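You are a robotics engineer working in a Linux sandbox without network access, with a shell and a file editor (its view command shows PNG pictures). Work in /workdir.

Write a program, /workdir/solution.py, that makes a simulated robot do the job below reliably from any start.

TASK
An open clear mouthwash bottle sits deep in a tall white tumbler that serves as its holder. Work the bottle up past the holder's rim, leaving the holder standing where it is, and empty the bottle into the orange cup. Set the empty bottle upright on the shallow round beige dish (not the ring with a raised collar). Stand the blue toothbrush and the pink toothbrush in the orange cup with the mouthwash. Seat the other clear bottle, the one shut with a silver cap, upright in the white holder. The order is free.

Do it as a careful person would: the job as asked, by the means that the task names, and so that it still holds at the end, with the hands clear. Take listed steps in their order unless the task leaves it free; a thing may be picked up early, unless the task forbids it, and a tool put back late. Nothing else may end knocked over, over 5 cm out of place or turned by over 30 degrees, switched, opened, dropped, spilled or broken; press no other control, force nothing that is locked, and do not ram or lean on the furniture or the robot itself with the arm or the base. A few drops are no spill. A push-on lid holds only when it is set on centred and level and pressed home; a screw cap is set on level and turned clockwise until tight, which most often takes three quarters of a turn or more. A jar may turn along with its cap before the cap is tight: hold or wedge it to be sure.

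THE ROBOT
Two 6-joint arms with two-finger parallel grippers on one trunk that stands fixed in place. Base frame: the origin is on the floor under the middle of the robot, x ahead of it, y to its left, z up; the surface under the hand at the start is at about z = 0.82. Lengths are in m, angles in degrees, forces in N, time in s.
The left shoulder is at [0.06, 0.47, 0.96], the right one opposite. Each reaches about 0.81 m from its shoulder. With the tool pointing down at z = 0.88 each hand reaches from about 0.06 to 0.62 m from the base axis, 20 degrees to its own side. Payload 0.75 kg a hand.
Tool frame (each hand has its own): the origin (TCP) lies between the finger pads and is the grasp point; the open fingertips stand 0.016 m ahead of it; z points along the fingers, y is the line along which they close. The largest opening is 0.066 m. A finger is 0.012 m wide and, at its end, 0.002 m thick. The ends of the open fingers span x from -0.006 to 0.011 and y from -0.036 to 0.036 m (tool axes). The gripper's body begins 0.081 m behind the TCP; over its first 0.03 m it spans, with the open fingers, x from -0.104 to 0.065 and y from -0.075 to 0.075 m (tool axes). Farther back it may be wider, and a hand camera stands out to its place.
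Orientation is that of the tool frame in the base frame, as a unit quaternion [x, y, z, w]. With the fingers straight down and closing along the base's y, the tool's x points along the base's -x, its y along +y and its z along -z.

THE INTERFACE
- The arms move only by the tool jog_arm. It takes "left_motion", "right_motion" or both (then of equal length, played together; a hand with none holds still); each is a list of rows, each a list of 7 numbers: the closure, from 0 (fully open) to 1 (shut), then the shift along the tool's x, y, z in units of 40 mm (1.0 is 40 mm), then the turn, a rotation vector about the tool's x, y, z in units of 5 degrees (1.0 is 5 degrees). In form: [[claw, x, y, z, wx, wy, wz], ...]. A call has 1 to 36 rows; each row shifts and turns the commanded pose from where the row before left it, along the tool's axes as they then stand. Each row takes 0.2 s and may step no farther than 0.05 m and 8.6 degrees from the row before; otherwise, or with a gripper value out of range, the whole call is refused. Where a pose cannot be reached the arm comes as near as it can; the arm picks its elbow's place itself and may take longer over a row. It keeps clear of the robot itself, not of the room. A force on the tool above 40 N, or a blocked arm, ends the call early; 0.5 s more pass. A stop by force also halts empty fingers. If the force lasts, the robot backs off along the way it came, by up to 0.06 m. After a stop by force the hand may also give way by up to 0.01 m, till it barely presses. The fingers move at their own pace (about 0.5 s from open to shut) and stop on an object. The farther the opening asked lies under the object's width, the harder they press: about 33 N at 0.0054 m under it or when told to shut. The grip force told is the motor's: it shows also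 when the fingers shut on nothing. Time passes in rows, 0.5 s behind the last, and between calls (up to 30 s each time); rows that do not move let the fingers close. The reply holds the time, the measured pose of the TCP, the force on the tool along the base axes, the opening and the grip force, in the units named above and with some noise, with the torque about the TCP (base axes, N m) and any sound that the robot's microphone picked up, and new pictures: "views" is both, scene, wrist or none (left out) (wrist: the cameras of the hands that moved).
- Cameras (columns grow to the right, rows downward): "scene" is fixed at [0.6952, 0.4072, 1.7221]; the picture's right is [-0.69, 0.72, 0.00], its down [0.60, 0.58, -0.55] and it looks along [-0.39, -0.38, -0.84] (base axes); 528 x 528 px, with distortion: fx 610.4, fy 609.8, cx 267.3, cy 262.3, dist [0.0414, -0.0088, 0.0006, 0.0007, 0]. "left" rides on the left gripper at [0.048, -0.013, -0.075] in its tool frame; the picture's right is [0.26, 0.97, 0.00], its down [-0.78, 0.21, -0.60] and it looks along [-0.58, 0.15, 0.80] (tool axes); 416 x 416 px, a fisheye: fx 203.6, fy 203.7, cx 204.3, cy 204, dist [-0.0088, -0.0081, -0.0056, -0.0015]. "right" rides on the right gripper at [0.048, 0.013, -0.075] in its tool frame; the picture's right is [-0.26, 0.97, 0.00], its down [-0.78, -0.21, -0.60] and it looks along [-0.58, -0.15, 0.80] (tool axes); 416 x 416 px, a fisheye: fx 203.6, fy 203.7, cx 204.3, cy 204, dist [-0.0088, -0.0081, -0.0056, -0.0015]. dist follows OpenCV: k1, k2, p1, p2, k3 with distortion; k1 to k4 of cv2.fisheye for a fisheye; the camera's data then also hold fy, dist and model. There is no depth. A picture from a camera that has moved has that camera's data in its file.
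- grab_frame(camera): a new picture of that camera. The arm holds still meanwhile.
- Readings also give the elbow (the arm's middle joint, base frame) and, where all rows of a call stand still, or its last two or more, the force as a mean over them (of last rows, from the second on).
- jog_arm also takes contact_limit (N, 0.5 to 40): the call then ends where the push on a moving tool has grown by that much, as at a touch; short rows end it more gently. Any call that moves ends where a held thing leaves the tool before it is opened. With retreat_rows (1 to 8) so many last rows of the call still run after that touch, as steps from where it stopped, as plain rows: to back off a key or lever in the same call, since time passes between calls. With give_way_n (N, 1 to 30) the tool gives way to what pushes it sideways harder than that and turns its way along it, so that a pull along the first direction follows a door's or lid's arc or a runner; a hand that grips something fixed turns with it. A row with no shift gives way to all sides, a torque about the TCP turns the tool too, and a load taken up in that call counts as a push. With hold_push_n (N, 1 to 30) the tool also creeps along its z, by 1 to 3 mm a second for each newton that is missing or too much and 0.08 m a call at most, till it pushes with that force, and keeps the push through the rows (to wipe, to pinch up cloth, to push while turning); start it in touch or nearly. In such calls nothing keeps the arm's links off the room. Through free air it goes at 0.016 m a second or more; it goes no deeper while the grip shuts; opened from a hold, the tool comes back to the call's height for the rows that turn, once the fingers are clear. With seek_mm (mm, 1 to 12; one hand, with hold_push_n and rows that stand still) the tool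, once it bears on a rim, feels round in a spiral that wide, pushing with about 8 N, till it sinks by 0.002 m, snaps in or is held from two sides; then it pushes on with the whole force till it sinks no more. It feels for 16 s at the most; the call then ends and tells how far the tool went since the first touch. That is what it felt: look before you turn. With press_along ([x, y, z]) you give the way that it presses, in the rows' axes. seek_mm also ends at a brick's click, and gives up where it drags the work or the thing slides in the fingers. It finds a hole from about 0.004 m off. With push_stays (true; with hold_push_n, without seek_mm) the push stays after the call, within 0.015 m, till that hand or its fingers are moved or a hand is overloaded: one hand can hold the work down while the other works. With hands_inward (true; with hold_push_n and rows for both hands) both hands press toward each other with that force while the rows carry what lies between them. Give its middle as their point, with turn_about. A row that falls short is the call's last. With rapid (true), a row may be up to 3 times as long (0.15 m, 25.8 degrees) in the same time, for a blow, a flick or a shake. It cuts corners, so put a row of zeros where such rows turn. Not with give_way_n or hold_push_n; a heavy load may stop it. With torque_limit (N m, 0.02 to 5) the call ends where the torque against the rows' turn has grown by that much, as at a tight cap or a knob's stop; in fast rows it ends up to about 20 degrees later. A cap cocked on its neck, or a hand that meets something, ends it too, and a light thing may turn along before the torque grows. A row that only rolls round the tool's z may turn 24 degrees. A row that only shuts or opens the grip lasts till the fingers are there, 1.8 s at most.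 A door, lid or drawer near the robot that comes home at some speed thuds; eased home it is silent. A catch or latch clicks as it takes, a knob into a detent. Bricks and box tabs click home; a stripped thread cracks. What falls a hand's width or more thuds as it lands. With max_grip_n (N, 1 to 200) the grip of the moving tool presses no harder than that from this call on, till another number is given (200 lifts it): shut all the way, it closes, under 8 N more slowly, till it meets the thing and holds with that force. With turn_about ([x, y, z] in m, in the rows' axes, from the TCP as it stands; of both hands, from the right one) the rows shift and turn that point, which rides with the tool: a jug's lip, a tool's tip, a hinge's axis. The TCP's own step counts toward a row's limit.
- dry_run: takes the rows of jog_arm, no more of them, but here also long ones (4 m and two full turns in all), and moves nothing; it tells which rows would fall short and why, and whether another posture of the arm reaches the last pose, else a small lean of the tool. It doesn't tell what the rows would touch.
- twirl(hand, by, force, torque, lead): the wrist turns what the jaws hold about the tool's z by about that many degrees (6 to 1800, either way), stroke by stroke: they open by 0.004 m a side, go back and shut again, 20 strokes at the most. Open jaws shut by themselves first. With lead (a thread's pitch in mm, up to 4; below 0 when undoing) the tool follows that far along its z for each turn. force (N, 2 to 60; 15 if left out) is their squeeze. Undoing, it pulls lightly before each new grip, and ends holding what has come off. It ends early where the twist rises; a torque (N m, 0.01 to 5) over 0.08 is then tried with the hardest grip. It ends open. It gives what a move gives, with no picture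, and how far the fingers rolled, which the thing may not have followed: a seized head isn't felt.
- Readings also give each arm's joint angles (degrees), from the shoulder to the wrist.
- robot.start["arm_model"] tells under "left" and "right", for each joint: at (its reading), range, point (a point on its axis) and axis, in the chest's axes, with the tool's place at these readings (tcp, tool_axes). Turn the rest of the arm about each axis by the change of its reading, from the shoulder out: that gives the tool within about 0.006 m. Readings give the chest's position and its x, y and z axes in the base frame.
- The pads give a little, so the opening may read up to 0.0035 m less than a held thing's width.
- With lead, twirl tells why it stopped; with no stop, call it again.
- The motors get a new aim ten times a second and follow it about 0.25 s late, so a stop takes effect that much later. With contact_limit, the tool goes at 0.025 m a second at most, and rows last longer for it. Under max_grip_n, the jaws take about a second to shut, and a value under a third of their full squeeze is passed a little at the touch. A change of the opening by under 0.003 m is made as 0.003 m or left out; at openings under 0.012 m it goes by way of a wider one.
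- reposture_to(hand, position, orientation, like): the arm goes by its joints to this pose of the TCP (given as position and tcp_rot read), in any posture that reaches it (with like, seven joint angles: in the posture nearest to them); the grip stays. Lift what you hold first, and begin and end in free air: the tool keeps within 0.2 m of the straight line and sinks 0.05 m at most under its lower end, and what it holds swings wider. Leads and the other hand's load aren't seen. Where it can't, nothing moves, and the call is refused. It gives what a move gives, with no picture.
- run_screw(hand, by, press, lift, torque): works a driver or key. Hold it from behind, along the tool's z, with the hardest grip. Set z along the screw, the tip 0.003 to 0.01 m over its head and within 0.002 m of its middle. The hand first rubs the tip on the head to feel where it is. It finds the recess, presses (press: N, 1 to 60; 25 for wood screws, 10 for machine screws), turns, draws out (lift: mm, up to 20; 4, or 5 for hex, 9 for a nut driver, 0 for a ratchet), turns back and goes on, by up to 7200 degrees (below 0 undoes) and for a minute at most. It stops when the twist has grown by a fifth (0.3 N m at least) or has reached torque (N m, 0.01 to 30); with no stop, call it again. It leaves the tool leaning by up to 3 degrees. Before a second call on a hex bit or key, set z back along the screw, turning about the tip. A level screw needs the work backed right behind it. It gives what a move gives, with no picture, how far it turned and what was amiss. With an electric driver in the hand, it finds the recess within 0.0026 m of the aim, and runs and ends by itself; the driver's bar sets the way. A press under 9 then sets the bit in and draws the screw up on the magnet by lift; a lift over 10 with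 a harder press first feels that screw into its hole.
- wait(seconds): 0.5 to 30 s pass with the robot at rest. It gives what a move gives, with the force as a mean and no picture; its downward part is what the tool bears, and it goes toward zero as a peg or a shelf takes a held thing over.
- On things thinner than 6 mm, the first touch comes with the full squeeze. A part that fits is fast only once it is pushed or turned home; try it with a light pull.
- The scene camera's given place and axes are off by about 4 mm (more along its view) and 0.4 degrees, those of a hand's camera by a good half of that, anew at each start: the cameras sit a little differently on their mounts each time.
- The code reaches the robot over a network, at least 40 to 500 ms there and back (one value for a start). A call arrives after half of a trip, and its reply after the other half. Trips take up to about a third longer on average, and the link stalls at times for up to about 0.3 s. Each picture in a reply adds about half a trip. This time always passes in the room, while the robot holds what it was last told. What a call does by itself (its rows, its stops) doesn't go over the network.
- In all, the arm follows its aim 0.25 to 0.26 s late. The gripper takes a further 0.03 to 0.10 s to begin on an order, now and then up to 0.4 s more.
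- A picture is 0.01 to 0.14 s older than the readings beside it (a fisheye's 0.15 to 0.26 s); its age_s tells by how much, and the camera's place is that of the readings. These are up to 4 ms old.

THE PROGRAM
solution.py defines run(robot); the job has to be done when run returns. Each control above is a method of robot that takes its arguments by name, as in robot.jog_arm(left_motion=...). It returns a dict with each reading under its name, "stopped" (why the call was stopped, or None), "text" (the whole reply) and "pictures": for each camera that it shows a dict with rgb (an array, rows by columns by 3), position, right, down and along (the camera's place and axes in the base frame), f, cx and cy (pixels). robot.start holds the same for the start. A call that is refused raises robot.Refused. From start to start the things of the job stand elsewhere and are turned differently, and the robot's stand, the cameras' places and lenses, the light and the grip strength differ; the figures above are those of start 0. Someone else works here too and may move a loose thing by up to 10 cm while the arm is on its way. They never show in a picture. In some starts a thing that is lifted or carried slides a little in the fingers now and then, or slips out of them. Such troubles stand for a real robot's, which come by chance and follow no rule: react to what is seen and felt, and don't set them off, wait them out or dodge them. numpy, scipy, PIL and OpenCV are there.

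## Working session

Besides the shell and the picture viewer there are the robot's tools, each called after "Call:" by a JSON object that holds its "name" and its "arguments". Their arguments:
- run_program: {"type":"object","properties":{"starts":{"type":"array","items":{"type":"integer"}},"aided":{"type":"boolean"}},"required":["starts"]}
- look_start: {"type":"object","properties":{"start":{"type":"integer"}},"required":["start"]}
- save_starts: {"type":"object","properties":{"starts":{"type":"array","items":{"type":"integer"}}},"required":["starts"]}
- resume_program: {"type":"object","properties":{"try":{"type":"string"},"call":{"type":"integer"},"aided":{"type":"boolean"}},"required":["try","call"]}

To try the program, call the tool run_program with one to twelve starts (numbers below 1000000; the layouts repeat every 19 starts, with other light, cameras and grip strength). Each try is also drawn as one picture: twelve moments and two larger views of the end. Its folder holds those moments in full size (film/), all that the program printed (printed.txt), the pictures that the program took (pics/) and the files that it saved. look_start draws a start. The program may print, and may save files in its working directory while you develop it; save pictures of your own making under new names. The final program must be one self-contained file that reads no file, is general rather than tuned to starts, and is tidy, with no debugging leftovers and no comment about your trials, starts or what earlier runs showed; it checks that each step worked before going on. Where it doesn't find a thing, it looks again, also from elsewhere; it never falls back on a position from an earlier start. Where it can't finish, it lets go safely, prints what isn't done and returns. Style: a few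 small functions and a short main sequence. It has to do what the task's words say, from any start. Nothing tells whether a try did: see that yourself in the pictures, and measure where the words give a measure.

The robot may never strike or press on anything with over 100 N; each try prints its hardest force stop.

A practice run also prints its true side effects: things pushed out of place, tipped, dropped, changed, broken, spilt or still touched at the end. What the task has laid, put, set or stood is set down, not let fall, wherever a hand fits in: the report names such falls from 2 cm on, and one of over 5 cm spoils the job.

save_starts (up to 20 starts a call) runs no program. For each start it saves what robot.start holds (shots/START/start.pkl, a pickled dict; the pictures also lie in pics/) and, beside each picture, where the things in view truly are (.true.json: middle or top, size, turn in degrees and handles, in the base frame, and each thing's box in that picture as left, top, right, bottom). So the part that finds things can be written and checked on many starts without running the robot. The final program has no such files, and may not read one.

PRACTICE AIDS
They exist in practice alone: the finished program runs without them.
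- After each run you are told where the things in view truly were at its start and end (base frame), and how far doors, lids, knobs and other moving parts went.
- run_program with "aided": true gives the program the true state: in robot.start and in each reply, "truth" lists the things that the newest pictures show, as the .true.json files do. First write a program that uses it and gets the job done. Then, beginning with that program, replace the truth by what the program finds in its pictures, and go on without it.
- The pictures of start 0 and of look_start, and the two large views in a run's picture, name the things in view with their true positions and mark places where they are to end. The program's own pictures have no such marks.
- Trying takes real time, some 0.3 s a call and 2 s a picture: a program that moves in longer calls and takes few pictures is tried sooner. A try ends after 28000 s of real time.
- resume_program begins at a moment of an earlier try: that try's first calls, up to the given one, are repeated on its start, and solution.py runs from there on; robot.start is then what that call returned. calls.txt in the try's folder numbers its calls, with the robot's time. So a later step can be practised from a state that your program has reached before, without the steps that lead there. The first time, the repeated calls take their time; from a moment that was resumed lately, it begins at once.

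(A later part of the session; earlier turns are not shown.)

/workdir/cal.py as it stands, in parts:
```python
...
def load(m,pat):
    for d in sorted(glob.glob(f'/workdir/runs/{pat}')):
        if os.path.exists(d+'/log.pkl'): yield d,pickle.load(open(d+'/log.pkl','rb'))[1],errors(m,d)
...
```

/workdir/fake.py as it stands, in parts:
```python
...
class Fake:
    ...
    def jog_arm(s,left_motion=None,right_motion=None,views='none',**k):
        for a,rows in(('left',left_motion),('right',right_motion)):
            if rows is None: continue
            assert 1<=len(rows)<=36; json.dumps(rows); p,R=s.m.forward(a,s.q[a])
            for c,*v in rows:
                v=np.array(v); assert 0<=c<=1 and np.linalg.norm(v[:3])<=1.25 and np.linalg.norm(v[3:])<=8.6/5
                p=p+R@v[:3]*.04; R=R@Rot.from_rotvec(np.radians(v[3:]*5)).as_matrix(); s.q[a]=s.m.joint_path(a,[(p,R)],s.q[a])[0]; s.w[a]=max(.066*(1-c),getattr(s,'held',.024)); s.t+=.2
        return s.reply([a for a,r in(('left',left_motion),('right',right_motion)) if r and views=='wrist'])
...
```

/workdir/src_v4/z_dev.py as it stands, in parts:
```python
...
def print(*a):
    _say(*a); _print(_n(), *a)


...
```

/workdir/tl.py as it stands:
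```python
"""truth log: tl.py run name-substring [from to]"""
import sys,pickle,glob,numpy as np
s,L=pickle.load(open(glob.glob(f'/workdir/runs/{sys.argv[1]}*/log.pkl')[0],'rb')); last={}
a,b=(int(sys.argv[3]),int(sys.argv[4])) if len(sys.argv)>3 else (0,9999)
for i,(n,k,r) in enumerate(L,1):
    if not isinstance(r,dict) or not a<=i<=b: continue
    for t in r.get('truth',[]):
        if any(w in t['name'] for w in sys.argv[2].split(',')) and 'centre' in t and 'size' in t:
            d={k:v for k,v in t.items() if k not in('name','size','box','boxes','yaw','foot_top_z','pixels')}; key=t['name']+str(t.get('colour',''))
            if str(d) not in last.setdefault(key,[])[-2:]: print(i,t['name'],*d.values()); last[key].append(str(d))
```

Call:
{"name": "run_program", "arguments": {"starts": [33,49,51,52,53,54,55,56,57,58,59,60], "aided": true}}

```text
start 33: the program ran to its end; ended at 764 s after 440 calls; force stops 0; side effects: none; picture: runs/016_start33/film.png
truly, at the start (base frame, m): mouthwash bottle middle [0.32, -0.07, 0.894], turned 90.0 degrees; bleed cup middle [0.377, 0.062, 0.865], turned -4.0 degrees; soil pipe dust cap middle [0.427, -0.096, 0.828], turned -85.0 degrees; toothbrush middle [0.264, 0.256, 0.825], turned 162.0 degrees; bleed cup top [0.377, 0.062, 0.824], turned -4.0 degrees; toothbrush middle [0.364, 0.256, 0.825], turned 161.0 degrees; face toner bottle middle [0.325, -0.198, 0.881], turned 141.0 degrees; tumbler top [0.32, -0.07, 0.825], turned 90.0 degrees; lid middle [0.325, -0.198, 0.938], turned 141.0 degrees; toothbrush tumbler middle [0.32, -0.07, 0.869], turned 90.0 degrees; screwdriver switch middle [0.523, -0.161, 0.862], slid to 0.0 (shut 0.0, open 0.014); cordless screwdriver middle [0.521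, -0.23, 0.837], turned 90.0 degrees; flush valve flapper middle [0.515, 0.027, 0.835], turned 120.0 degrees; lid middle [0.42, -0.34, 0.828], turned 90.0 degrees; toilet floor flange middle [0.535, 0.2, 0.84], turned 90.0 degrees
truly, at the end (base frame, m): mouthwash bottle middle [0.32, -0.071, 0.894], turned 88.0 degrees; bleed cup middle [0.376, 0.058, 0.865], turned -4.0 degrees; soil pipe dust cap middle [0.427, -0.096, 0.828], turned -85.0 degrees; toothbrush middle [0.357, 0.045, 0.889], turned -67.0 degrees; bleed cup top [0.376, 0.058, 0.824], turned -4.0 degrees; toothbrush middle [0.37, 0.038, 0.888], turned -45.0 degrees; face toner bottle middle [0.33, -0.201, 0.881], turned 147.0 degrees; detail scrubbing brush middle [0.501, -0.48, 0.827], turned 95.0 degrees; battery pack middle [0.53, 0.35, 0.851], turned 90.0 degrees; lid middle [0.42, -0.34, 0.828], turned 90.0 degrees; new tap cartridge middle [0.58, -0.46, 0.848], turned 90.0 degrees; cistern fill nozzle middle [0.56, -0.57, 0.841], turned 90.0 degrees; lid middle [0.33, -0.201, 0.938], turned 147.0 degrees; hose clip band middle [0.618, -0.37, 0.847], slid to 0.0 (shut -0.037, open 0.037); shower rose middle [0.56, -0.655, 0.84], turned 90.0 degrees; sponge middle [0.37, 0.7, 0.836]
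truly, parts that move: screwdriver switch slides from 0 (shut) to 14 (open) mm: 0 at the start, 0 to 0 on the way, 0 at the end; hose clip band slides from -37 (shut) to 37 (open) mm: 0 at the start, 0 to 0 on the way, 0 at the end; moisture meter switch slides from 0 (shut) to 14 (open) mm: 0 at the start, 0 to 0 on the way, 0 at the end; silicone dispenser plunger slides from 0 (shut) to 16 (open) mm: -0 at the start, -0 to -0 on the way, -0 at the end
33 Trouble: the open bottle is not where it should be.
33 Trouble: the right arm can't go that way.
62 Trouble: the open bottle is not to be seen.
91 Trouble: the open bottle is not to be seen.
132 Trouble: the white holder is not where it should be.
191 Trouble: the white holder is not where it should be.
249 Trouble: the white holder is not where it should be.
298 Trouble: the open bottle is not to be seen.
328 Trouble: the open bottle is not to be seen.
359 Trouble: the open bottle is not to be seen.
440 Not done: set the open bottle on the dish.
440 Not done: seat the capped bottle in the holder.
440 Not done: empty the open bottle into the cup.

start 49: the program ran to its end; ended at 320 s after 176 calls; force stops 0; side effects: none; picture: runs/016_start49/film.png
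truly, at the start (base frame, m): mouthwash bottle middle [0.32, -0.12, 0.894], turned 90.0 degrees; bleed cup middle [0.342, 0.021, 0.865], turned 34.0 degrees; soil pipe dust cap middle [0.306, -0.26, 0.828], turned -4.0 degrees; toothbrush middle [0.264, 0.207, 0.825], turned 162.0 degrees; bleed cup top [0.342, 0.021, 0.824], turned 34.0 degrees; toothbrush middle [0.364, 0.207, 0.825], turned 161.0 degrees; face toner bottle middle [0.348, -0.374, 0.881], turned 152.0 degrees; tumbler top [0.32, -0.12, 0.825], turned 90.0 degrees; lid middle [0.348, -0.374, 0.938], turned 152.0 degrees; toothbrush tumbler middle [0.32, -0.12, 0.869], turned 90.0 degrees; sponge middle [0.37, 0.65, 0.836]; screwdriver switch middle [0.523, -0.21, 0.862], slid to 0.0 (shut 0.0, open 0.014); sealant pot middle [0.52, 0.43, 0.84], turned 90.0 degrees; damp timber batten middle [0.505, 0.56, 0.832], turned 90.0 degrees; cordless screwdriver middle [0.521, -0.28, 0.837], turned 90.0 degrees; lid middle [0.42, -0.39, 0.828], turned 90.0 degrees
truly, at the end (base frame, m): mouthwash bottle middle [0.306, -0.266, 0.893], turned -179.0 degrees; bleed cup middle [0.341, 0.019, 0.865], turned 34.0 degrees; soil pipe dust cap middle [0.307, -0.259, 0.828], turned -4.0 degrees; toothbrush middle [0.325, 0.004, 0.889], turned -83.0 degrees; bleed cup top [0.341, 0.019, 0.824], turned 34.0 degrees; toothbrush middle [0.338, -0.001, 0.889], turned -71.0 degrees; face toner bottle middle [0.319, -0.119, 0.886], turned -177.0 degrees; lid middle [0.42, -0.39, 0.828], turned 90.0 degrees; sealant pot middle [0.52, 0.43, 0.84], turned 90.0 degrees; detail scrubbing brush middle [0.501, -0.53, 0.827], turned 95.0 degrees; damp timber batten middle [0.505, 0.56, 0.832], turned 90.0 degrees; moisture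 meter switch middle [0.593, 0.491, 0.854], slid to 0.0 (shut 0.0, open 0.014); new tap cartridge middle [0.58, -0.51, 0.848], turned 90.0 degrees; battery pack middle [0.53, 0.3, 0.851], turned 90.0 degrees; sponge middle [0.37, 0.65, 0.836]; moisture meter middle [0.6, 0.529, 0.834], turned -100.0 degrees
truly, parts that move: screwdriver switch slides from 0 (shut) to 14 (open) mm: 0 at the start, 0 to 0 on the way, 0 at the end; moisture meter switch slides from 0 (shut) to 14 (open) mm: 0 at the start, 0 to 0 on the way, 0 at the end; silicone dispenser plunger slides from 0 (shut) to 16 (open) mm: -0 at the start, -0 to -0 on the way, -0 at the end; hose clip band slides from -37 (shut) to 37 (open) mm: 0 at the start, 0 to 0 on the way, 0 at the end
101 refused reposture_to it found no way there; nothing moved

start 51: the program ran to its end; ended at 641 s after 357 calls; force stops 0; side effects: none; picture: runs/016_start51/film.png
truly, at the start (base frame, m): mouthwash bottle middle [0.37, -0.07, 0.894], turned 90.0 degrees; bleed cup middle [0.437, 0.083, 0.865], turned -6.0 degrees; soil pipe dust cap middle [0.352, -0.181, 0.828], turned -85.0 degrees; toothbrush middle [0.314, 0.256, 0.825], turned 162.0 degrees; toothbrush middle [0.414, 0.256, 0.825], turned 161.0 degrees; face toner bottle middle [0.27, -0.296, 0.881], turned 84.0 degrees; tumbler top [0.37, -0.07, 0.825], turned 90.0 degrees; lid middle [0.27, -0.296, 0.938], turned 84.0 degrees; toothbrush tumbler middle [0.37, -0.07, 0.869], turned 90.0 degrees; screwdriver switch middle [0.573, -0.161, 0.862], slid to 0.0 (shut 0.0, open 0.014)
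truly, at the end (base frame, m): mouthwash bottle middle [0.355, -0.182, 0.893], turned 179.0 degrees; bleed cup middle [0.439, 0.085, 0.865], turned -4.0 degrees; soil pipe dust cap middle [0.354, -0.18, 0.828], turned -85.0 degrees; toothbrush middle [0.461, 0.084, 0.888], turned 64.0 degrees; bleed cup top [0.439, 0.085, 0.824], turned -4.0 degrees; toothbrush middle [0.456, 0.072, 0.889], turned 21.0 degrees; face toner bottle middle [0.368, -0.064, 0.886], turned 97.0 degrees; tumbler top [0.368, -0.065, 0.825], turned 90.0 degrees; sealant pot middle [0.57, 0.48, 0.84], turned 90.0 degrees; detail scrubbing brush middle [0.551, -0.48, 0.827], turned 95.0 degrees; lid middle [0.47, -0.34, 0.828], turned 90.0 degrees; battery pack middle [0.58, 0.35, 0.851], turned 90.0 degrees; damp timber batten middle [0.555, 0.61, 0.832], turned 90.0 degrees; new tap cartridge middle [0.63, -0.46, 0.848], turned 90.0 degrees; moisture meter switch middle [0.643, 0.541, 0.854], slid to 0.0 (shut 0.0, open 0.014); cistern fill nozzle middle [0.61, -0.57, 0.841], turned 90.0 degrees
truly, parts that move: screwdriver switch slides from 0 (shut) to 14 (open) mm: 0 at the start, 0 to 0 on the way, 0 at the end; hose clip band slides from -37 (shut) to 37 (open) mm: 0 at the start, 0 to 0 on the way, 0 at the end; moisture meter switch slides from 0 (shut) to 14 (open) mm: 0 at the start, 0 to 0 on the way, 0 at the end; silicone dispenser plunger slides from 0 (shut) to 16 (open) mm: -0 at the start, -0 to -0 on the way, -0 at the end
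103 refused reposture_to it found no way there; nothing moved
122 Trouble: the open bottle is not where it should be.
157 Trouble: the open bottle is not where it should be.
188 Trouble: the right arm can't reach there.
217 Trouble: the open bottle is not to be seen.
246 Trouble: the open bottle is not to be seen.
276 Trouble: the open bottle is not to be seen.
357 Not done: set the open bottle on the dish.
357 Not done: empty the open bottle into the cup.

start 52: the program ran to its end; ended at 339 s after 172 calls; force stops 0; side effects: none; picture: runs/016_start52/film.png
truly, at the start (base frame, m): mouthwash bottle middle [0.32, -0.07, 0.894], turned 90.0 degrees; bleed cup middle [0.377, 0.062, 0.865], turned -4.0 degrees; soil pipe dust cap middle [0.427, -0.096, 0.828], turned -85.0 degrees; toothbrush middle [0.264, 0.256, 0.825], turned 162.0 degrees; bleed cup top [0.377, 0.062, 0.824], turned -4.0 degrees; toothbrush middle [0.364, 0.256, 0.825], turned 161.0 degrees; face toner bottle middle [0.325, -0.198, 0.881], turned 141.0 degrees; tumbler top [0.32, -0.07, 0.825], turned 90.0 degrees; lid middle [0.325, -0.198, 0.938], turned 141.0 degrees; toothbrush tumbler middle [0.32, -0.07, 0.869], turned 90.0 degrees; screwdriver switch middle [0.523, -0.161, 0.862], slid to 0.0 (shut 0.0, open 0.014); flush valve flapper middle [0.515, 0.027, 0.835], turned 120.0 degrees; cordless screwdriver middle [0.521, -0.23, 0.837], turned 90.0 degrees; toilet floor flange middle [0.535, 0.2, 0.84], turned 90.0 degrees; lid middle [0.42, -0.34, 0.828], turned 90.0 degrees
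truly, at the end (base frame, m): mouthwash bottle middle [0.431, -0.094, 0.893], turned 80.0 degrees; bleed cup middle [0.378, 0.057, 0.865], turned 1.0 degrees; soil pipe dust cap middle [0.428, -0.095, 0.828], turned -85.0 degrees; toothbrush middle [0.36, 0.044, 0.889], turned -82.0 degrees; bleed cup top [0.378, 0.057, 0.824], turned 1.0 degrees; toothbrush middle [0.374, 0.036, 0.889], turned -75.0 degrees; face toner bottle middle [0.318, -0.069, 0.886], turned 152.0 degrees; tumbler top [0.319, -0.069, 0.825], turned 90.0 degrees; detail scrubbing brush middle [0.501, -0.48, 0.827], turned 95.0 degrees; battery pack middle [0.53, 0.35, 0.851], turned 90.0 degrees; lid middle [0.42, -0.34, 0.828], turned 90.0 degrees; new tap cartridge middle [0.58, -0.46, 0.848], turned 90.0 degrees; cistern fill nozzle middle [0.56, -0.57, 0.841], turned 90.0 degrees; battery pack middle [0.62, 0.4, 0.851], turned 90.0 degrees; hose clip band middle [0.618, -0.37, 0.847], slid to 0.0 (shut -0.037, open 0.037); battery pack middle [0.62, 0.3, 0.851], turned 90.0 degrees
truly, parts that move: screwdriver switch slides from 0 (shut) to 14 (open) mm: 0 at the start, 0 to 0 on the way, 0 at the end; hose clip band slides from -37 (shut) to 37 (open) mm: 0 at the start, 0 to 0 on the way, 0 at the end; moisture meter switch slides from 0 (shut) to 14 (open) mm: 0 at the start, 0 to 0 on the way, 0 at the end; silicone dispenser plunger slides from 0 (shut) to 16 (open) mm: -0 at the start, -0 to -0 on the way, -0 at the end
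100 refused reposture_to it found no way there; nothing moved
103 refused reposture_to it found no way there; nothing moved

start 53: the program ran to its end; ended at 310 s after 174 calls; force stops 0; side effects: none; picture: runs/016_start53/film.png
truly, at the start (base frame, m): mouthwash bottle middle [0.32, -0.07, 0.894], turned 90.0 degrees; bleed cup middle [0.317, 0.023, 0.865], turned -92.0 degrees; soil pipe dust cap middle [0.421, -0.232, 0.828], turned -64.0 degrees; toothbrush middle [0.264, 0.256, 0.825], turned 162.0 degrees; bleed cup top [0.317, 0.023, 0.824], turned -92.0 degrees; toothbrush middle [0.364, 0.256, 0.825], turned 161.0 degrees; face toner bottle middle [0.302, -0.361, 0.881], turned -129.0 degrees; lid middle [0.302, -0.361, 0.938], turned -129.0 degrees; toothbrush tumbler middle [0.32, -0.07, 0.869], turned 90.0 degrees; screwdriver switch middle [0.523, -0.161, 0.862], slid to 0.0 (shut 0.0, open 0.014); lid middle [0.42, -0.34, 0.828], turned 90.0 degrees; cordless screwdriver middle [0.521, -0.23, 0.837], turned 90.0 degrees; flush valve flapper middle [0.515, 0.027, 0.835], turned 120.0 degrees; toilet floor flange middle [0.535, 0.2, 0.84], turned 90.0 degrees
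truly, at the end (base frame, m): mouthwash bottle middle [0.424, -0.232, 0.893], turned 150.0 degrees; bleed cup middle [0.316, 0.022, 0.865], turned -93.0 degrees; soil pipe dust cap middle [0.422, -0.232, 0.828], turned -64.0 degrees; toothbrush middle [0.298, 0.01, 0.889], turned -89.0 degrees; bleed cup top [0.316, 0.022, 0.824], turned -93.0 degrees; toothbrush middle [0.31, 0.001, 0.888], turned -32.0 degrees; face toner bottle middle [0.318, -0.066, 0.886], turned -95.0 degrees; tumbler top [0.318, -0.067, 0.825], turned 90.0 degrees; sealant pot middle [0.52, 0.48, 0.84], turned 90.0 degrees; detail scrubbing brush middle [0.501, -0.48, 0.827], turned 95.0 degrees; battery pack middle [0.53, 0.35, 0.851], turned 90.0 degrees; lid middle [0.42, -0.34, 0.828], turned 90.0 degrees; new tap cartridge middle [0.58, -0.46, 0.848], turned 90.0 degrees; damp timber batten middle [0.505, 0.61, 0.832], turned 90.0 degrees; cistern fill nozzle middle [0.56, -0.57, 0.841], turned 90.0 degrees; battery pack middle [0.62, 0.4, 0.851], turned 90.0 degrees
truly, parts that move: screwdriver switch slides from 0 (shut) to 14 (open) mm: 0 at the start, 0 to 0 on the way, 0 at the end; moisture meter switch slides from 0 (shut) to 14 (open) mm: 0 at the start, 0 to 0 on the way, 0 at the end; hose clip band slides from -37 (shut) to 37 (open) mm: 0 at the start, 0 to 0 on the way, 0 at the end; silicone dispenser plunger slides from 0 (shut) to 16 (open) mm: -0 at the start, -0 to -0 on the way, -0 at the end
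102 refused reposture_to it found no way there; nothing moved

start 54: the program ran to its end; ended at 477 s after 275 calls; force stops 0; side effects: none; picture: runs/016_start54/film.png
truly, at the start (base frame, m): mouthwash bottle middle [0.32, -0.02, 0.894], turned 90.0 degrees; bleed cup middle [0.386, 0.154, 0.865], turned -39.0 degrees; soil pipe dust cap middle [0.436, -0.146, 0.828], turned -177.0 degrees; toothbrush middle [0.264, 0.306, 0.825], turned 162.0 degrees; bleed cup top [0.386, 0.154, 0.824], turned -39.0 degrees; toothbrush middle [0.364, 0.306, 0.825], turned 161.0 degrees; face toner bottle middle [0.256, -0.202, 0.881], turned -43.0 degrees; tumbler top [0.32, -0.02, 0.825], turned 90.0 degrees; lid middle [0.256, -0.202, 0.938], turned -43.0 degrees; toothbrush tumbler middle [0.32, -0.02, 0.869], turned 90.0 degrees; screwdriver switch middle [0.523, -0.111, 0.862], slid to 0.0 (shut 0.0, open 0.014); cordless screwdriver middle [0.521, -0.18, 0.837], turned 90.0 degrees; lid middle [0.42, -0.29, 0.828], turned 90.0 degrees; toilet floor flange middle [0.535, 0.25, 0.84], turned 90.0 degrees; flush valve flapper middle [0.515, 0.077, 0.835], turned 120.0 degrees; battery pack middle [0.53, 0.4, 0.851], turned 90.0 degrees
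truly, at the end (base frame, m): mouthwash bottle middle [0.441, -0.147, 0.893], turned 118.0 degrees; bleed cup middle [0.388, 0.151, 0.865], turned -39.0 degrees; soil pipe dust cap middle [0.437, -0.146, 0.828], turned -177.0 degrees; toothbrush middle [0.379, 0.131, 0.887], turned -30.0 degrees; toothbrush middle [0.387, 0.132, 0.892], turned -131.0 degrees; face toner bottle middle [0.322, -0.02, 0.886], turned -37.0 degrees; tumbler top [0.321, -0.02, 0.825], turned 90.0 degrees; battery pack middle [0.53, 0.4, 0.851], turned 90.0 degrees; sealant pot middle [0.52, 0.53, 0.84], turned 90.0 degrees; detail scrubbing brush middle [0.501, -0.43, 0.827], turned 95.0 degrees; cistern fill nozzle middle [0.56, -0.52, 0.841], turned 90.0 degrees; new tap cartridge middle [0.58, -0.41, 0.848], turned 90.0 degrees; battery pack middle [0.62, 0.45, 0.851], turned 90.0 degrees; moisture meter switch middle [0.593, 0.591, 0.854], slid to 0.0 (shut 0.0, open 0.014); lid middle [0.42, -0.29, 0.828], turned 90.0 degrees; shower rose middle [0.56, -0.605, 0.84], turned 90.0 degrees
truly, parts that move: screwdriver switch slides from 0 (shut) to 14 (open) mm: 0 at the start, 0 to 0 on the way, 0 at the end; hose clip band slides from -37 (shut) to 37 (open) mm: 0 at the start, 0 to 0 on the way, 0 at the end; moisture meter switch slides from 0 (shut) to 14 (open) mm: 0 at the start, 0 to 0 on the way, 0 at the end; silicone dispenser plunger slides from 0 (shut) to 16 (open) mm: -0 at the start, -0 to -0 on the way, -0 at the end
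103 refused reposture_to it found no way there; nothing moved
106 refused reposture_to it found no way there; nothing moved
119 refused reposture_to it found no way there; nothing moved
178 Trouble: the blue toothbrush is not to be seen.
210 Trouble: the blue toothbrush is not to be seen.
242 Trouble: the blue toothbrush is not to be seen.
275 Not done: stand the blue toothbrush in the cup.

start 55: the program ran to its end; ended at 455 s after 269 calls; force stops 0; side effects: none; picture: runs/016_start55/film.png
truly, at the start (base frame, m): mouthwash bottle middle [0.32, -0.12, 0.894], turned 90.0 degrees; bleed cup middle [0.324, 0.061, 0.865], turned 72.0 degrees; soil pipe dust cap middle [0.392, -0.252, 0.828], turned -172.0 degrees; toothbrush middle [0.264, 0.206, 0.825], turned 162.0 degrees; bleed cup top [0.324, 0.061, 0.824], turned 72.0 degrees; toothbrush middle [0.364, 0.206, 0.825], turned 161.0 degrees; face toner bottle middle [0.242, -0.346, 0.881], turned 93.0 degrees; tumbler top [0.32, -0.12, 0.825], turned 90.0 degrees; lid middle [0.242, -0.346, 0.938], turned 93.0 degrees; toothbrush tumbler middle [0.32, -0.12, 0.869], turned 90.0 degrees; sponge middle [0.37, 0.65, 0.836]; sealant pot middle [0.52, 0.43, 0.84], turned 90.0 degrees; damp timber batten middle [0.505, 0.56, 0.832], turned 90.0 degrees; screwdriver switch middle [0.523, -0.211, 0.862], slid to 0.0 (shut 0.0, open 0.014); battery pack middle [0.53, 0.3, 0.851], turned 90.0 degrees; cordless screwdriver middle [0.521, -0.28, 0.837], turned 90.0 degrees
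truly, at the end (base frame, m): mouthwash bottle middle [0.395, -0.253, 0.893], turned 77.0 degrees; bleed cup middle [0.326, 0.066, 0.865], turned 72.0 degrees; soil pipe dust cap middle [0.393, -0.252, 0.828], turned -172.0 degrees; toothbrush middle [0.308, 0.053, 0.888], turned -77.0 degrees; bleed cup top [0.326, 0.066, 0.824], turned 72.0 degrees; toothbrush middle [0.32, 0.047, 0.889], turned -97.0 degrees; face toner bottle middle [0.32, -0.118, 0.886], turned 111.0 degrees; tumbler top [0.32, -0.119, 0.825], turned 89.0 degrees; sealant pot middle [0.52, 0.43, 0.84], turned 90.0 degrees; lid middle [0.42, -0.39, 0.828], turned 90.0 degrees; detail scrubbing brush middle [0.501, -0.53, 0.827], turned 95.0 degrees; damp timber batten middle [0.505, 0.56, 0.832], turned 90.0 degrees; new tap cartridge middle [0.58, -0.51, 0.848], turned 90.0 degrees; silicone dispenser plunger middle [0.7, 0.66, 1.088], slid to -0.0 (shut 0.0, open 0.016); battery pack middle [0.53, 0.3, 0.851], turned 90.0 degrees; hose clip band middle [0.618, -0.42, 0.847], slid to 0.0 (shut -0.037, open 0.037)
truly, parts that move: screwdriver switch slides from 0 (shut) to 14 (open) mm: 0 at the start, 0 to 0 on the way, 0 at the end; silicone dispenser plunger slides from 0 (shut) to 16 (open) mm: -0 at the start, -0 to -0 on the way, -0 at the end; hose clip band slides from -37 (shut) to 37 (open) mm: 0 at the start, 0 to 0 on the way, 0 at the end; moisture meter switch slides from 0 (shut) to 14 (open) mm: 0 at the start, 0 to 0 on the way, 0 at the end
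102 refused reposture_to it found no way there; nothing moved
156 Trouble: the pink toothbrush is not in the fingers.
207 Trouble: the pink toothbrush is not in the fingers.

start 56: the program ran to its end; ended at 457 s after 263 calls; force stops 0; side effects: none; picture: runs/016_start56/film.png
truly, at the start (base frame, m): mouthwash bottle middle [0.32, -0.12, 0.894], turned 90.0 degrees; bleed cup middle [0.333, 0.004, 0.865], turned -66.0 degrees; soil pipe dust cap middle [0.384, -0.264, 0.828], turned -174.0 degrees; toothbrush middle [0.264, 0.206, 0.825], turned 162.0 degrees; bleed cup top [0.333, 0.004, 0.824], turned -66.0 degrees; toothbrush middle [0.364, 0.206, 0.825], turned 161.0 degrees; face toner bottle middle [0.287, -0.316, 0.881], turned -106.0 degrees; tumbler top [0.32, -0.12, 0.825], turned 90.0 degrees; lid middle [0.287, -0.316, 0.938], turned -106.0 degrees; toothbrush tumbler middle [0.32, -0.12, 0.869], turned 90.0 degrees; screwdriver switch middle [0.523, -0.211, 0.862], slid to 0.0 (shut 0.0, open 0.014); cordless screwdriver middle [0.521, -0.28, 0.837], turned 90.0 degrees; lid middle [0.42, -0.39, 0.828], turned 90.0 degrees; flush valve flapper middle [0.515, -0.023, 0.835], turned 120.0 degrees; toilet floor flange middle [0.535, 0.15, 0.84], turned 90.0 degrees; multilayer press joint middle [0.6, -0.15, 0.833], turned -90.0 degrees
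truly, at the end (base frame, m): mouthwash bottle middle [0.385, -0.263, 0.893], turned 161.0 degrees; bleed cup middle [0.329, 0.001, 0.865], turned -68.0 degrees; soil pipe dust cap middle [0.385, -0.263, 0.828], turned -174.0 degrees; toothbrush middle [0.314, -0.015, 0.889], turned -79.0 degrees; bleed cup top [0.329, 0.001, 0.824], turned -68.0 degrees; toothbrush middle [0.327, -0.019, 0.889], turned -78.0 degrees; face toner bottle middle [0.324, -0.12, 0.886], turned -85.0 degrees; lid middle [0.42, -0.39, 0.828], turned 90.0 degrees; detail scrubbing brush middle [0.501, -0.53, 0.827], turned 95.0 degrees; damp timber batten middle [0.505, 0.56, 0.832], turned 90.0 degrees; moisture meter switch middle [0.593, 0.491, 0.854], slid to 0.0 (shut 0.0, open 0.014); new tap cartridge middle [0.58, -0.51, 0.848], turned 90.0 degrees; battery pack middle [0.53, 0.3, 0.851], turned 90.0 degrees; moisture meter middle [0.6, 0.529, 0.834], turned -100.0 degrees; hose clip band middle [0.618, -0.42, 0.847], slid to 0.0 (shut -0.037, open 0.037); cistern fill nozzle middle [0.56, -0.62, 0.841], turned 90.0 degrees
truly, parts that move: screwdriver switch slides from 0 (shut) to 14 (open) mm: 0 at the start, 0 to 0 on the way, 0 at the end; hose clip band slides from -37 (shut) to 37 (open) mm: 0 at the start, 0 to 0 on the way, 0 at the end; moisture meter switch slides from 0 (shut) to 14 (open) mm: 0 at the start, 0 to 0 on the way, 0 at the end; silicone dispenser plunger slides from 0 (shut) to 16 (open) mm: -0 at the start, -0 to -0 on the way, -0 at the end
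61 Trouble: the right arm was stopped: stopped in row 5 (right hand): the held thing left the tool; the commanded pose is now the measured one.
142 refused reposture_to it found no way there; nothing moved
176 Trouble: the blue toothbrush is not in the fingers.

start 57: the program ran to its end; ended at 385 s after 213 calls; force stops 0; side effects: none; picture: runs/016_start57/film.png
truly, at the start (base frame, m): mouthwash bottle middle [0.37, -0.07, 0.894], turned 90.0 degrees; bleed cup middle [0.374, 0.047, 0.865], turned 179.0 degrees; soil pipe dust cap middle [0.458, -0.213, 0.828], turned 97.0 degrees; toothbrush middle [0.314, 0.257, 0.825], turned 162.0 degrees; bleed cup top [0.374, 0.047, 0.824], turned 179.0 degrees; toothbrush middle [0.414, 0.257, 0.825], turned 161.0 degrees; face toner bottle middle [0.281, -0.327, 0.881], turned 124.0 degrees; tumbler top [0.37, -0.07, 0.825], turned 90.0 degrees; lid middle [0.281, -0.327, 0.938], turned 124.0 degrees; toothbrush tumbler middle [0.37, -0.07, 0.869], turned 90.0 degrees; screwdriver switch middle [0.573, -0.16, 0.862], slid to 0.0 (shut 0.0, open 0.014); lid middle [0.47, -0.34, 0.828], turned 90.0 degrees; cordless screwdriver middle [0.571, -0.23, 0.837], turned 90.0 degrees; flush valve flapper middle [0.565, 0.027, 0.835], turned 120.0 degrees
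truly, at the end (base frame, m): mouthwash bottle middle [0.459, -0.214, 0.893], turned 116.0 degrees; bleed cup middle [0.376, 0.043, 0.865], turned 180.0 degrees; soil pipe dust cap middle [0.459, -0.212, 0.828], turned 97.0 degrees; toothbrush middle [0.358, 0.03, 0.888], turned -69.0 degrees; bleed cup top [0.376, 0.043, 0.824], turned 180.0 degrees; toothbrush middle [0.372, 0.022, 0.89], turned -82.0 degrees; face toner bottle middle [0.372, -0.07, 0.886], turned 145.0 degrees; tumbler top [0.371, -0.069, 0.825], turned 90.0 degrees; sealant pot middle [0.57, 0.48, 0.84], turned 90.0 degrees; detail scrubbing brush middle [0.551, -0.48, 0.827], turned 95.0 degrees; lid middle [0.47, -0.34, 0.828], turned 90.0 degrees; battery pack middle [0.58, 0.35, 0.851], turned 90.0 degrees; damp timber batten middle [0.555, 0.61, 0.832], turned 90.0 degrees; moisture meter switch middle [0.643, 0.541, 0.854], slid to 0.0 (shut 0.0, open 0.014); new tap cartridge middle [0.63, -0.46, 0.848], turned 90.0 degrees; cistern fill nozzle middle [0.61, -0.57, 0.841], turned 90.0 degrees
truly, parts that move: screwdriver switch slides from 0 (shut) to 14 (open) mm: 0 at the start, 0 to 0 on the way, 0 at the end; moisture meter switch slides from 0 (shut) to 14 (open) mm: 0 at the start, 0 to 0 on the way, 0 at the end; hose clip band slides from -37 (shut) to 37 (open) mm: 0 at the start, 0 to 0 on the way, 0 at the end
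63 Trouble: the right arm was stopped: stopped in row 5 (right hand): the held thing left the tool; the commanded pose is now the measured one.
142 refused reposture_to it found no way there; nothing moved
145 refused reposture_to it found no way there; nothing moved

start 58: the program ran to its end; ended at 382 s after 172 calls; force stops 0; side effects: none; picture: runs/016_start58/film.png
truly, at the start (base frame, m): mouthwash bottle middle [0.32, -0.02, 0.894], turned 90.0 degrees; bleed cup middle [0.33, 0.096, 0.865], turned 154.0 degrees; soil pipe dust cap middle [0.42, -0.076, 0.828], turned -1.0 degrees; toothbrush middle [0.264, 0.306, 0.825], turned 162.0 degrees; bleed cup top [0.33, 0.096, 0.824], turned 154.0 degrees; toothbrush middle [0.364, 0.306, 0.825], turned 161.0 degrees; face toner bottle middle [0.268, -0.247, 0.881], turned -126.0 degrees; tumbler top [0.32, -0.02, 0.825], turned 90.0 degrees; lid middle [0.268, -0.247, 0.938], turned -126.0 degrees; toothbrush tumbler middle [0.32, -0.02, 0.869], turned 90.0 degrees; detail scrubbing brush middle [0.501, -0.43, 0.827], turned 95.0 degrees; lid middle [0.42, -0.29, 0.828], turned 90.0 degrees; toilet floor flange middle [0.535, 0.25, 0.84], turned 90.0 degrees; cistern fill nozzle middle [0.56, -0.52, 0.841], turned 90.0 degrees; flush valve flapper middle [0.515, 0.077, 0.835], turned 120.0 degrees; new tap cartridge middle [0.58, -0.41, 0.848], turned 90.0 degrees
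truly, at the end (base frame, m): mouthwash bottle middle [0.423, -0.072, 0.893], turned 119.0 degrees; bleed cup middle [0.334, 0.094, 0.865], turned 159.0 degrees; soil pipe dust cap middle [0.42, -0.076, 0.828], turned -1.0 degrees; toothbrush middle [0.319, 0.079, 0.888], turned -63.0 degrees; bleed cup top [0.334, 0.094, 0.824], turned 159.0 degrees; toothbrush middle [0.355, 0.092, 0.889], turned 20.0 degrees; face toner bottle middle [0.323, -0.018, 0.886], turned -113.0 degrees; tumbler top [0.322, -0.019, 0.825], turned 90.0 degrees; battery pack middle [0.53, 0.4, 0.851], turned 90.0 degrees; sealant pot middle [0.52, 0.53, 0.84], turned 90.0 degrees; detail scrubbing brush middle [0.501, -0.43, 0.827], turned 95.0 degrees; cistern fill nozzle middle [0.56, -0.52, 0.841], turned 90.0 degrees; new tap cartridge middle [0.58, -0.41, 0.848], turned 90.0 degrees; battery pack middle [0.62, 0.45, 0.851], turned 90.0 degrees; moisture meter switch middle [0.593, 0.591, 0.854], slid to 0.0 (shut 0.0, open 0.014); lid middle [0.42, -0.29, 0.828], turned 90.0 degrees
truly, parts that move: moisture meter switch slides from 0 (shut) to 14 (open) mm: 0 at the start, 0 to 0 on the way, 0 at the end; screwdriver switch slides from 0 (shut) to 14 (open) mm: 0 at the start, 0 to 0 on the way, 0 at the end; hose clip band slides from -37 (shut) to 37 (open) mm: 0 at the start, 0 to 0 on the way, 0 at the end
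101 refused reposture_to it found no way there; nothing moved
104 refused reposture_to it found no way there; nothing moved

start 59: the program ran to its end; ended at 345 s after 178 calls; force stops 0; side effects: none; picture: runs/016_start59/film.png
truly, at the start (base frame, m): mouthwash bottle middle [0.32, -0.07, 0.894], turned 90.0 degrees; bleed cup middle [0.326, 0.057, 0.865], turned -100.0 degrees; soil pipe dust cap middle [0.322, -0.246, 0.828], turned -12.0 degrees; toothbrush middle [0.264, 0.256, 0.825], turned 162.0 degrees; bleed cup top [0.326, 0.057, 0.824], turned -100.0 degrees; toothbrush middle [0.364, 0.256, 0.825], turned 161.0 degrees; face toner bottle middle [0.319, -0.355, 0.881], turned 68.0 degrees; tumbler top [0.32, -0.07, 0.825], turned 90.0 degrees; lid middle [0.319, -0.355, 0.938], turned 68.0 degrees; toothbrush tumbler middle [0.32, -0.07, 0.869], turned 90.0 degrees; screwdriver switch middle [0.523, -0.161, 0.862], slid to 0.0 (shut 0.0, open 0.014); lid middle [0.42, -0.34, 0.828], turned 90.0 degrees; cordless screwdriver middle [0.521, -0.23, 0.837], turned 90.0 degrees; flush valve flapper middle [0.515, 0.027, 0.835], turned 120.0 degrees; toilet floor flange middle [0.535, 0.2, 0.84], turned 90.0 degrees; multilayer press joint middle [0.6, -0.1, 0.833], turned -90.0 degrees
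truly, at the end (base frame, m): mouthwash bottle middle [0.322, -0.245, 0.893], turned 173.0 degrees; bleed cup middle [0.328, 0.053, 0.865], turned -98.0 degrees; soil pipe dust cap middle [0.324, -0.245, 0.828], turned -13.0 degrees; toothbrush middle [0.312, 0.038, 0.889], turned -76.0 degrees; bleed cup top [0.328, 0.053, 0.824], turned -98.0 degrees; toothbrush middle [0.325, 0.032, 0.889], turned -76.0 degrees; face toner bottle middle [0.319, -0.069, 0.886], turned 101.0 degrees; detail scrubbing brush middle [0.501, -0.48, 0.827], turned 95.0 degrees; battery pack middle [0.53, 0.35, 0.851], turned 90.0 degrees; new tap cartridge middle [0.58, -0.46, 0.848], turned 90.0 degrees; lid middle [0.42, -0.34, 0.828], turned 90.0 degrees; cistern fill nozzle middle [0.56, -0.57, 0.841], turned 90.0 degrees; battery pack middle [0.62, 0.4, 0.851], turned 90.0 degrees; hose clip band middle [0.618, -0.37, 0.847], slid to 0.0 (shut -0.037, open 0.037); shower rose middle [0.56, -0.655, 0.84], turned 90.0 degrees; battery pack middle [0.62, 0.3, 0.851], turned 90.0 degrees
truly, parts that move: screwdriver switch slides from 0 (shut) to 14 (open) mm: 0 at the start, 0 to 0 on the way, 0 at the end; hose clip band slides from -37 (shut) to 37 (open) mm: 0 at the start, 0 to 0 on the way, 0 at the end; moisture meter switch slides from 0 (shut) to 14 (open) mm: 0 at the start, 0 to 0 on the way, 0 at the end; silicone dispenser plunger slides from 0 (shut) to 16 (open) mm: -0 at the start, -0 to -0 on the way, -0 at the end
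103 refused reposture_to it found no way there; nothing moved

start 60: the program ran to its end; ended at 614 s after 345 calls; force stops 0; side effects: none; picture: runs/016_start60/film.png
truly, at the start (base frame, m): mouthwash bottle middle [0.32, -0.12, 0.894], turned 90.0 degrees; bleed cup middle [0.295, 0.04, 0.865], turned 152.0 degrees; soil pipe dust cap middle [0.404, -0.237, 0.828], turned -114.0 degrees; toothbrush middle [0.264, 0.206, 0.825], turned 162.0 degrees; bleed cup top [0.295, 0.04, 0.824], turned 152.0 degrees; toothbrush middle [0.364, 0.206, 0.825], turned 161.0 degrees; face toner bottle middle [0.288, -0.377, 0.881], turned 4.0 degrees; tumbler top [0.32, -0.12, 0.825], turned 90.0 degrees; toothbrush tumbler middle [0.32, -0.12, 0.869], turned 90.0 degrees; lid middle [0.288, -0.377, 0.938], turned 4.0 degrees; screwdriver switch middle [0.523, -0.211, 0.862], slid to 0.0 (shut 0.0, open 0.014); flush valve flapper middle [0.515, -0.023, 0.835], turned 120.0 degrees; toilet floor flange middle [0.535, 0.15, 0.84], turned 90.0 degrees; cordless screwdriver middle [0.521, -0.28, 0.837], turned 90.0 degrees; lid middle [0.42, -0.39, 0.828], turned 90.0 degrees
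truly, at the end (base frame, m): mouthwash bottle middle [0.406, -0.238, 0.893], turned 81.0 degrees; bleed cup middle [0.288, 0.038, 0.865], turned 149.0 degrees; soil pipe dust cap middle [0.405, -0.237, 0.828], turned -114.0 degrees; toothbrush middle [0.282, 0.02, 0.889], turned -108.0 degrees; bleed cup top [0.288, 0.038, 0.824], turned 149.0 degrees; toothbrush middle [0.271, 0.027, 0.89], turned -116.0 degrees; face toner bottle middle [0.322, -0.117, 0.886], turned 27.0 degrees; tumbler top [0.321, -0.118, 0.825], turned 90.0 degrees; lid middle [0.42, -0.39, 0.828], turned 90.0 degrees; detail scrubbing brush middle [0.501, -0.53, 0.827], turned 95.0 degrees; new tap cartridge middle [0.58, -0.51, 0.848], turned 90.0 degrees; hose clip band middle [0.618, -0.42, 0.847], slid to 0.0 (shut -0.037, open 0.037); battery pack middle [0.53, 0.3, 0.851], turned 90.0 degrees; cistern fill nozzle middle [0.56, -0.62, 0.841], turned 90.0 degrees; clipped hose coupling middle [0.645, -0.42, 0.841], turned -90.0 degrees; cordless screwdriver middle [0.521, -0.28, 0.837], turned 90.0 degrees
truly, parts that move: screwdriver switch slides from 0 (shut) to 14 (open) mm: 0 at the start, 0 to 0 on the way, 0 at the end; hose clip band slides from -37 (shut) to 37 (open) mm: 0 at the start, 0 to 0 on the way, 0 at the end; moisture meter switch slides from 0 (shut) to 14 (open) mm: 0 at the start, 0 to 0 on the way, 0 at the end; silicone dispenser plunger slides from 0 (shut) to 16 (open) mm: -0 at the start, -0 to -0 on the way, -0 at the end
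61 Trouble: the right arm was stopped: stopped in row 6 (right hand): the held thing left the tool; the commanded pose is now the measured one.
101 Trouble: the right arm was stopped: stopped in row 5 (right hand): the held thing left the tool; the commanded pose is now the measured one.
181 refused reposture_to it found no way there; nothing moved
225 Trouble: the blue toothbrush is not standing in the cup.
257 Trouble: the blue toothbrush is not to be seen.
289 Trouble: the blue toothbrush is not to be seen.
345 Not done: stand the blue toothbrush in the cup.
```

```bash
cd /workdir; for n in 56 57 60; do echo == $n; sed -n '/r bottle/,$p' runs/016_start$n/notes.txt | head -8; python tl.py 016_start$n toner 55 66; done; echo; grep -h "grip 0.02[5-9]" runs/01[456]_*/notes.txt | awk '{print $3}' | sort | uniq -c
```

```text
== 56
53 r bottle [ 3.8 -0.9 -0. ] s1.00
56 r capped [ 1.2 -2.9 -0.2] s0.78
58 r capped [ 0.  -0.3  0.1] s0.64
60 grip 0.0264 [-0.9 -0.8 -1.7]
61 Trouble: the right arm was stopped: stopped in row 5 (right hand): the held thing left the tool; the commanded pose is now the measured one.
62 release 0.066 [-4.4  0.1  2.8]
63 release 0.066 [ 0.4 -0.3  0.1]
93 find cup [337.   9.]
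55 face toner bottle [0.287, -0.316, 0.881] 0
60 face toner bottle [0.287, -0.316, 0.882] 0
61 face toner bottle [0.287, -0.314, 0.881] 0
== 57
55 r bottle [ 4.4  1.  -0. ] s1.00
58 r capped [ 1.  -2.6 -0.2] s0.75
60 r capped [-0.1  0.3 -0.1] s0.67
62 grip 0.0266 [-0.  -0.1 -1.8]
63 Trouble: the right arm was stopped: stopped in row 5 (right hand): the held thing left the tool; the commanded pose is now the measured one.
64 release 0.0659 [-3.5  0.7  2.2]
65 release 0.0659 [0.4 0.1 0.3]
95 find cup [372.  47.]
55 face toner bottle [0.281, -0.327, 0.881] 0
62 face toner bottle [0.281, -0.327, 0.882] 0
63 face toner bottle [0.283, -0.33, 0.881] 0
== 60
53 r bottle [4.7 2.9 0. ] s0.96
56 r capped [ 0.8 -0.8 -0.2] s0.75
58 r capped [-0.3  0.2 -0.8] s0.53
60 grip 0.0264 [ 0.6 -0.1 -0.3]
61 Trouble: the right arm was stopped: stopped in row 6 (right hand): the held thing left the tool; the commanded pose is now the measured one.
62 release 0.0661 [-6.  -0.2  2.5]
63 release 0.0661 [ 0.1 -0.1 -0. ]
93 find cup [293.  38.]
55 face toner bottle [0.288, -0.377, 0.881] 0
61 face toner bottle [0.286, -0.378, 0.881] 0

      1 0.026
      3 0.0261
      3 0.0262
      4 0.0263
      9 0.0264
      5 0.0265
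      3 0.0266
      4 0.0267
      1 0.0268
      2 0.0269
      2 0.027
      1 0.0276
      1 0.0279
```

```bash
cd /workdir; cat > t41.py <<'EOF'
"""toner grasp geometry: cap centre in the true tool frame at the grip, grip force, and what follows"""
import pickle,glob,numpy as np,dev,cal,sys
m=dev.lib()
for d in sorted(glob.glob(f'runs/{sys.argv[1]}')):
    s,L=pickle.load(open(d+'/log.pkl','rb'))
    prev=0; out=[]
    for i,(n,k,r) in enumerate(L,1):
        if not isinstance(r,dict) or 'right_grip_force' not in r: continue
        g=r['right_grip_force']; w=r['right_width']
        if g>15 and prev<15 and .0245<w<.03:
            nx=L[i][2]
            out.append(f"{i}: w{w*1000:.1f} g{g:.0f} F{r['right_force']} -> w{nx['right_width']*1000:.1f} g{nx['right_grip_force']:.0f} {'SLIP' if nx['stopped'] else ''}")
        prev=g
    print(d[5:],*out)
EOF
python t41.py '01[456]_*'
```

```text
014_start29 62: w26.1 g33 F[-2.7, -1.3, 10.0] -> w26.1 g33 
014_start33
014_start36 62: w26.4 g27 F[1.6, 0.5, 9.1] -> w26.4 g26 
014_start37 62: w27.0 g23 F[2.3, 0.1, 10.1] -> w26.9 g23 
014_start38 36: w26.0 g28 F[-2.5, -4.5, 4.6] -> w46.0 g0  65: w26.5 g28 F[-2.3, -1.4, 4.3] -> w26.5 g28 
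014_start39 64: w26.8 g25 F[-3.2, -1.7, 3.5] -> w26.8 g26 
014_start40 63: w26.4 g32 F[-1.2, -0.7, 8.1] -> w26.4 g32 
014_start41 63: w26.4 g33 F[0.9, 1.3, 11.9] -> w26.4 g33 
014_start42 62: w26.7 g29 F[-0.4, -0.4, 5.7] -> w26.7 g29 
014_start43 62: w26.3 g27 F[-3.5, -3.7, 4.7] -> w26.3 g27 
014_start45 62: w26.7 g29 F[-2.4, -2.6, 4.2] -> w26.7 g29 
014_start46 64: w26.2 g33 F[-2.1, -2.2, 5.7] -> w26.2 g33 
015_start29 60: w26.1 g33 F[1.8, 1.1, 10.1] -> w26.1 g33 
015_start33
015_start36 60: w26.4 g26 F[-4.2, 0.8, 4.6] -> w26.4 g26 
015_start45 61: w26.7 g29 F[1.4, 1.5, 8.7] -> w26.7 g29 
015_start47 36: w26.9 g30 F[-0.2, -0.4, 5.2] -> w45.9 g0  63: w26.5 g30 F[-1.2, -2.1, 7.9] -> w26.5 g30 
015_start48 60: w26.7 g33 F[-2.0, 1.3, 9.6] -> w26.5 g33 
015_start49
015_start50 60: w26.2 g33 F[2.0, 1.8, 9.8] -> w26.2 g33 
016_start33 127: w27.0 g20 F[-2.3, -0.4, 8.1] -> w27.0 g20  186: w27.9 g20 F[-1.1, -1.1, 7.2] -> w26.7 g20  244: w27.6 g20 F[-0.9, 0.4, 9.5] -> w26.7 g21 
016_start49 61: w26.5 g28 F[-0.8, -1.5, 5.4] -> w26.5 g29 
016_start51 62: w26.5 g31 F[-1.0, 3.0, 9.7] -> w26.5 g31 
016_start52 61: w26.4 g26 F[-0.8, -1.6, 5.9] -> w26.4 g26 
016_start53 62: w26.6 g32 F[0.8, 0.2, 6.2] -> w26.6 g32 
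016_start54 36: w26.9 g27 F[-9.6, -14.9, 0.2] -> w45.9 g0  63: w26.5 g26 F[-2.6, -2.9, 4.7] -> w26.5 g26 
016_start55 36: w26.3 g23 F[-1.8, -2.3, 4.9] -> w46.2 g0  64: w26.3 g22 F[-2.2, 0.1, 8.6] -> w26.3 g23 
016_start56 60: w26.4 g32 F[-1.8, -2.1, 4.5] -> w0.0 g24 SLIP 100: w26.6 g33 F[-2.1, -2.8, 4.1] -> w26.6 g33 
016_start57 62: w26.6 g33 F[-2.5, -0.3, 4.3] -> w0.0 g26 SLIP 102: w26.2 g33 F[-2.5, -1.1, 8.6] -> w26.2 g33 
016_start58 61: w26.4 g32 F[-0.7, 1.2, 7.6] -> w26.4 g32 
016_start59 61: w26.3 g33 F[-1.5, -0.7, 8.9] -> w26.3 g33 
016_start60 60: w26.4 g25 F[-0.1, -0.1, 8.3] -> w0.0 g19 SLIP 100: w26.4 g24 F[1.9, 0.1, 10.2] -> w0.0 g19 SLIP 140: w26.1 g25 F[-2.0, -2.0, 9.2] -> w26.1 g25 
```

```bash
cd /workdir; cat cal.py; python - <<'EOF'
import pickle,glob
s,L=pickle.load(open('runs/016_start56/log.pkl','rb'))
print(L[60][1]); print(L[60][2]['text'])
print([t for t in L[59][2]['truth'] if t['name'] in('lid','face toner bottle')])
EOF
ls runs/016_start56 runs/016_start56/film
```

```text
"""errors of a run, cached"""
import glob,os,pickle,dev,numpy as np
def errors(m,d):
    f=d+'/err.pkl'
    if not os.path.exists(f):
        s,L=pickle.load(open(d+'/log.pkl','rb')); e=dev.zero(m); m.calibrate(dev.views(m,L[:29],e),e); pickle.dump(e,open(f,'wb'))
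    return pickle.load(open(f,'rb'))
def load(m,pat):
    for d in sorted(glob.glob(f'/workdir/runs/{pat}')):
        if os.path.exists(d+'/log.pkl'): yield d,pickle.load(open(d+'/log.pkl','rb'))[1],errors(m,d)
def true(L,i,name):
    for n,k,r in L[:i][::-1]:
        for t in (r.get('truth',[]) if isinstance(r,dict) else []):
            if t['name']==name and 'centre' in t and 'size' in t: return t
{'right_motion': [[1.0, -0.1727756730854211, -0.023736606983349246, -0.35090003335879544, 0.006864688587071947, -0.35931870677577604, 0.037470219769343775], [1.0, -0.041229426809730754, -0.015820458455758954, -0.17357237953645802, 0.013619717469486817, 0.00012874014460469488, 0.01911893782225562], [1.0, -0.055281338111849404, -0.02097260564661383, -0.23309446559068267, 0.017236213476092412, 0.00020492423656121492, 0.02589265085883155], [1.0, -0.04106494028628229, -0.01543319337459145, -0.17336015446046885, 0.012052175334471265, 0.00017608273940202955, 0.01939384448445201], [1.0, -0.01820890161597328, -0.006808211952804432, -0.07691518222179673, 0.00514156933561504, 8.453262336042611e-05, 0.00863667928807273]], 'views': 'none'}
t: 109.7
left_position: [0.4159, 0.4703, 1.138]
left_tcp_rot: [0.0, 0.976, -0.002, 0.216]
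left_force: [-0.4, -0.5, 1.0]
left_torque: [0.0, 0.21, 0.0]
left_width: 0.066
left_grip_force: 0.0
left_joint angles: [-0.2, -15.6, 0.0, 95.2, 0.2, 75.5, -0.2]
left_elbow: [0.0371, 0.4699, 1.2649]
right_position: [0.2934, -0.3203, 0.9763]
right_tcp_rot: [-0.289, 0.95, 0.005, 0.118]
right_force: [1.5, 1.8, 2.3]
right_torque: [-0.32, 0.26, -0.04]
right_width: 0.0
right_grip_force: 23.6
right_joint angles: [35.3, -21.4, 0.0, 129.0, -4.2, 59.4, 3.1]
right_elbow: [0.016, -0.5011, 1.261]
right joints allow a turn about the tool's z of: [170.0, -170.0]
chest position: [-0.0001, 0.0001, 0.96]
chest axes: [[1.0, 0.0, 0.0], [0.0, 1.0, 0.0], [0.0, 0.0, 1.0]]
stopped in row 5 (right hand): the held thing left the tool; the commanded pose is now the measured one
[{'name': 'face toner bottle', 'centre': [0.287, -0.316, 0.882], 'size': [0.048, 0.048, 0.123], 'yaw': -106.0, 'tilt': 0, 'foot_top_z': [0.82, 0.943]}, {'name': 'lid', 'centre': [0.287, -0.316, 0.939], 'size': [0.028, 0.028, 0.016], 'yaw': -106.0, 'tilt': 0, 'foot_top_z': [0.93, 0.947]}, {'name': 'lid', 'centre': [0.42, -0.39, 0.828], 'size': [0.028, 0.028, 0.016], 'yaw': 90.0, 'tilt': 0, 'foot_top_z': [0.82, 0.836]}]
runs/016_start56:
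calls.txt
film
film.png
log.pkl
notes.txt
pics
printed.txt
solution.py

runs/016_start56/film:
00_0s.png
01_18s.png
02_35s.png
03_90s.png
04_108s.png
05_133s.png
06_171s.png
07_217s.png
08_257s.png
09_321s.png
10_379s.png
11_457s.png
```

```bash
cd /workdir; cat > solution.py <<'EOF'
import numpy as np, pickle
def run(robot):
    out=[]
    def show(r):
        t=[t for t in r.get('truth',[]) if t['name']=='face toner bottle']
        print(r['t'], r['right_position'][2], r['right_width'], r['right_grip_force'], t and (t[0]['centre'][2], t[0]['tilt']), r['stopped'])
        out.append(r)
    show(robot.jog_arm(right_motion=[[1,0,0,0,0,0,0]], views='both'))
    for k in range(11):
        d=np.array([-0.23,-0.087,-0.97])*(0.1 if k else 0.25)
        show(robot.jog_arm(right_motion=[[1,*d,0,0,0]], views='wrist'))
    pickle.dump(out,open('exp.pkl','wb'))
EOF
```

```text
(no output)
```

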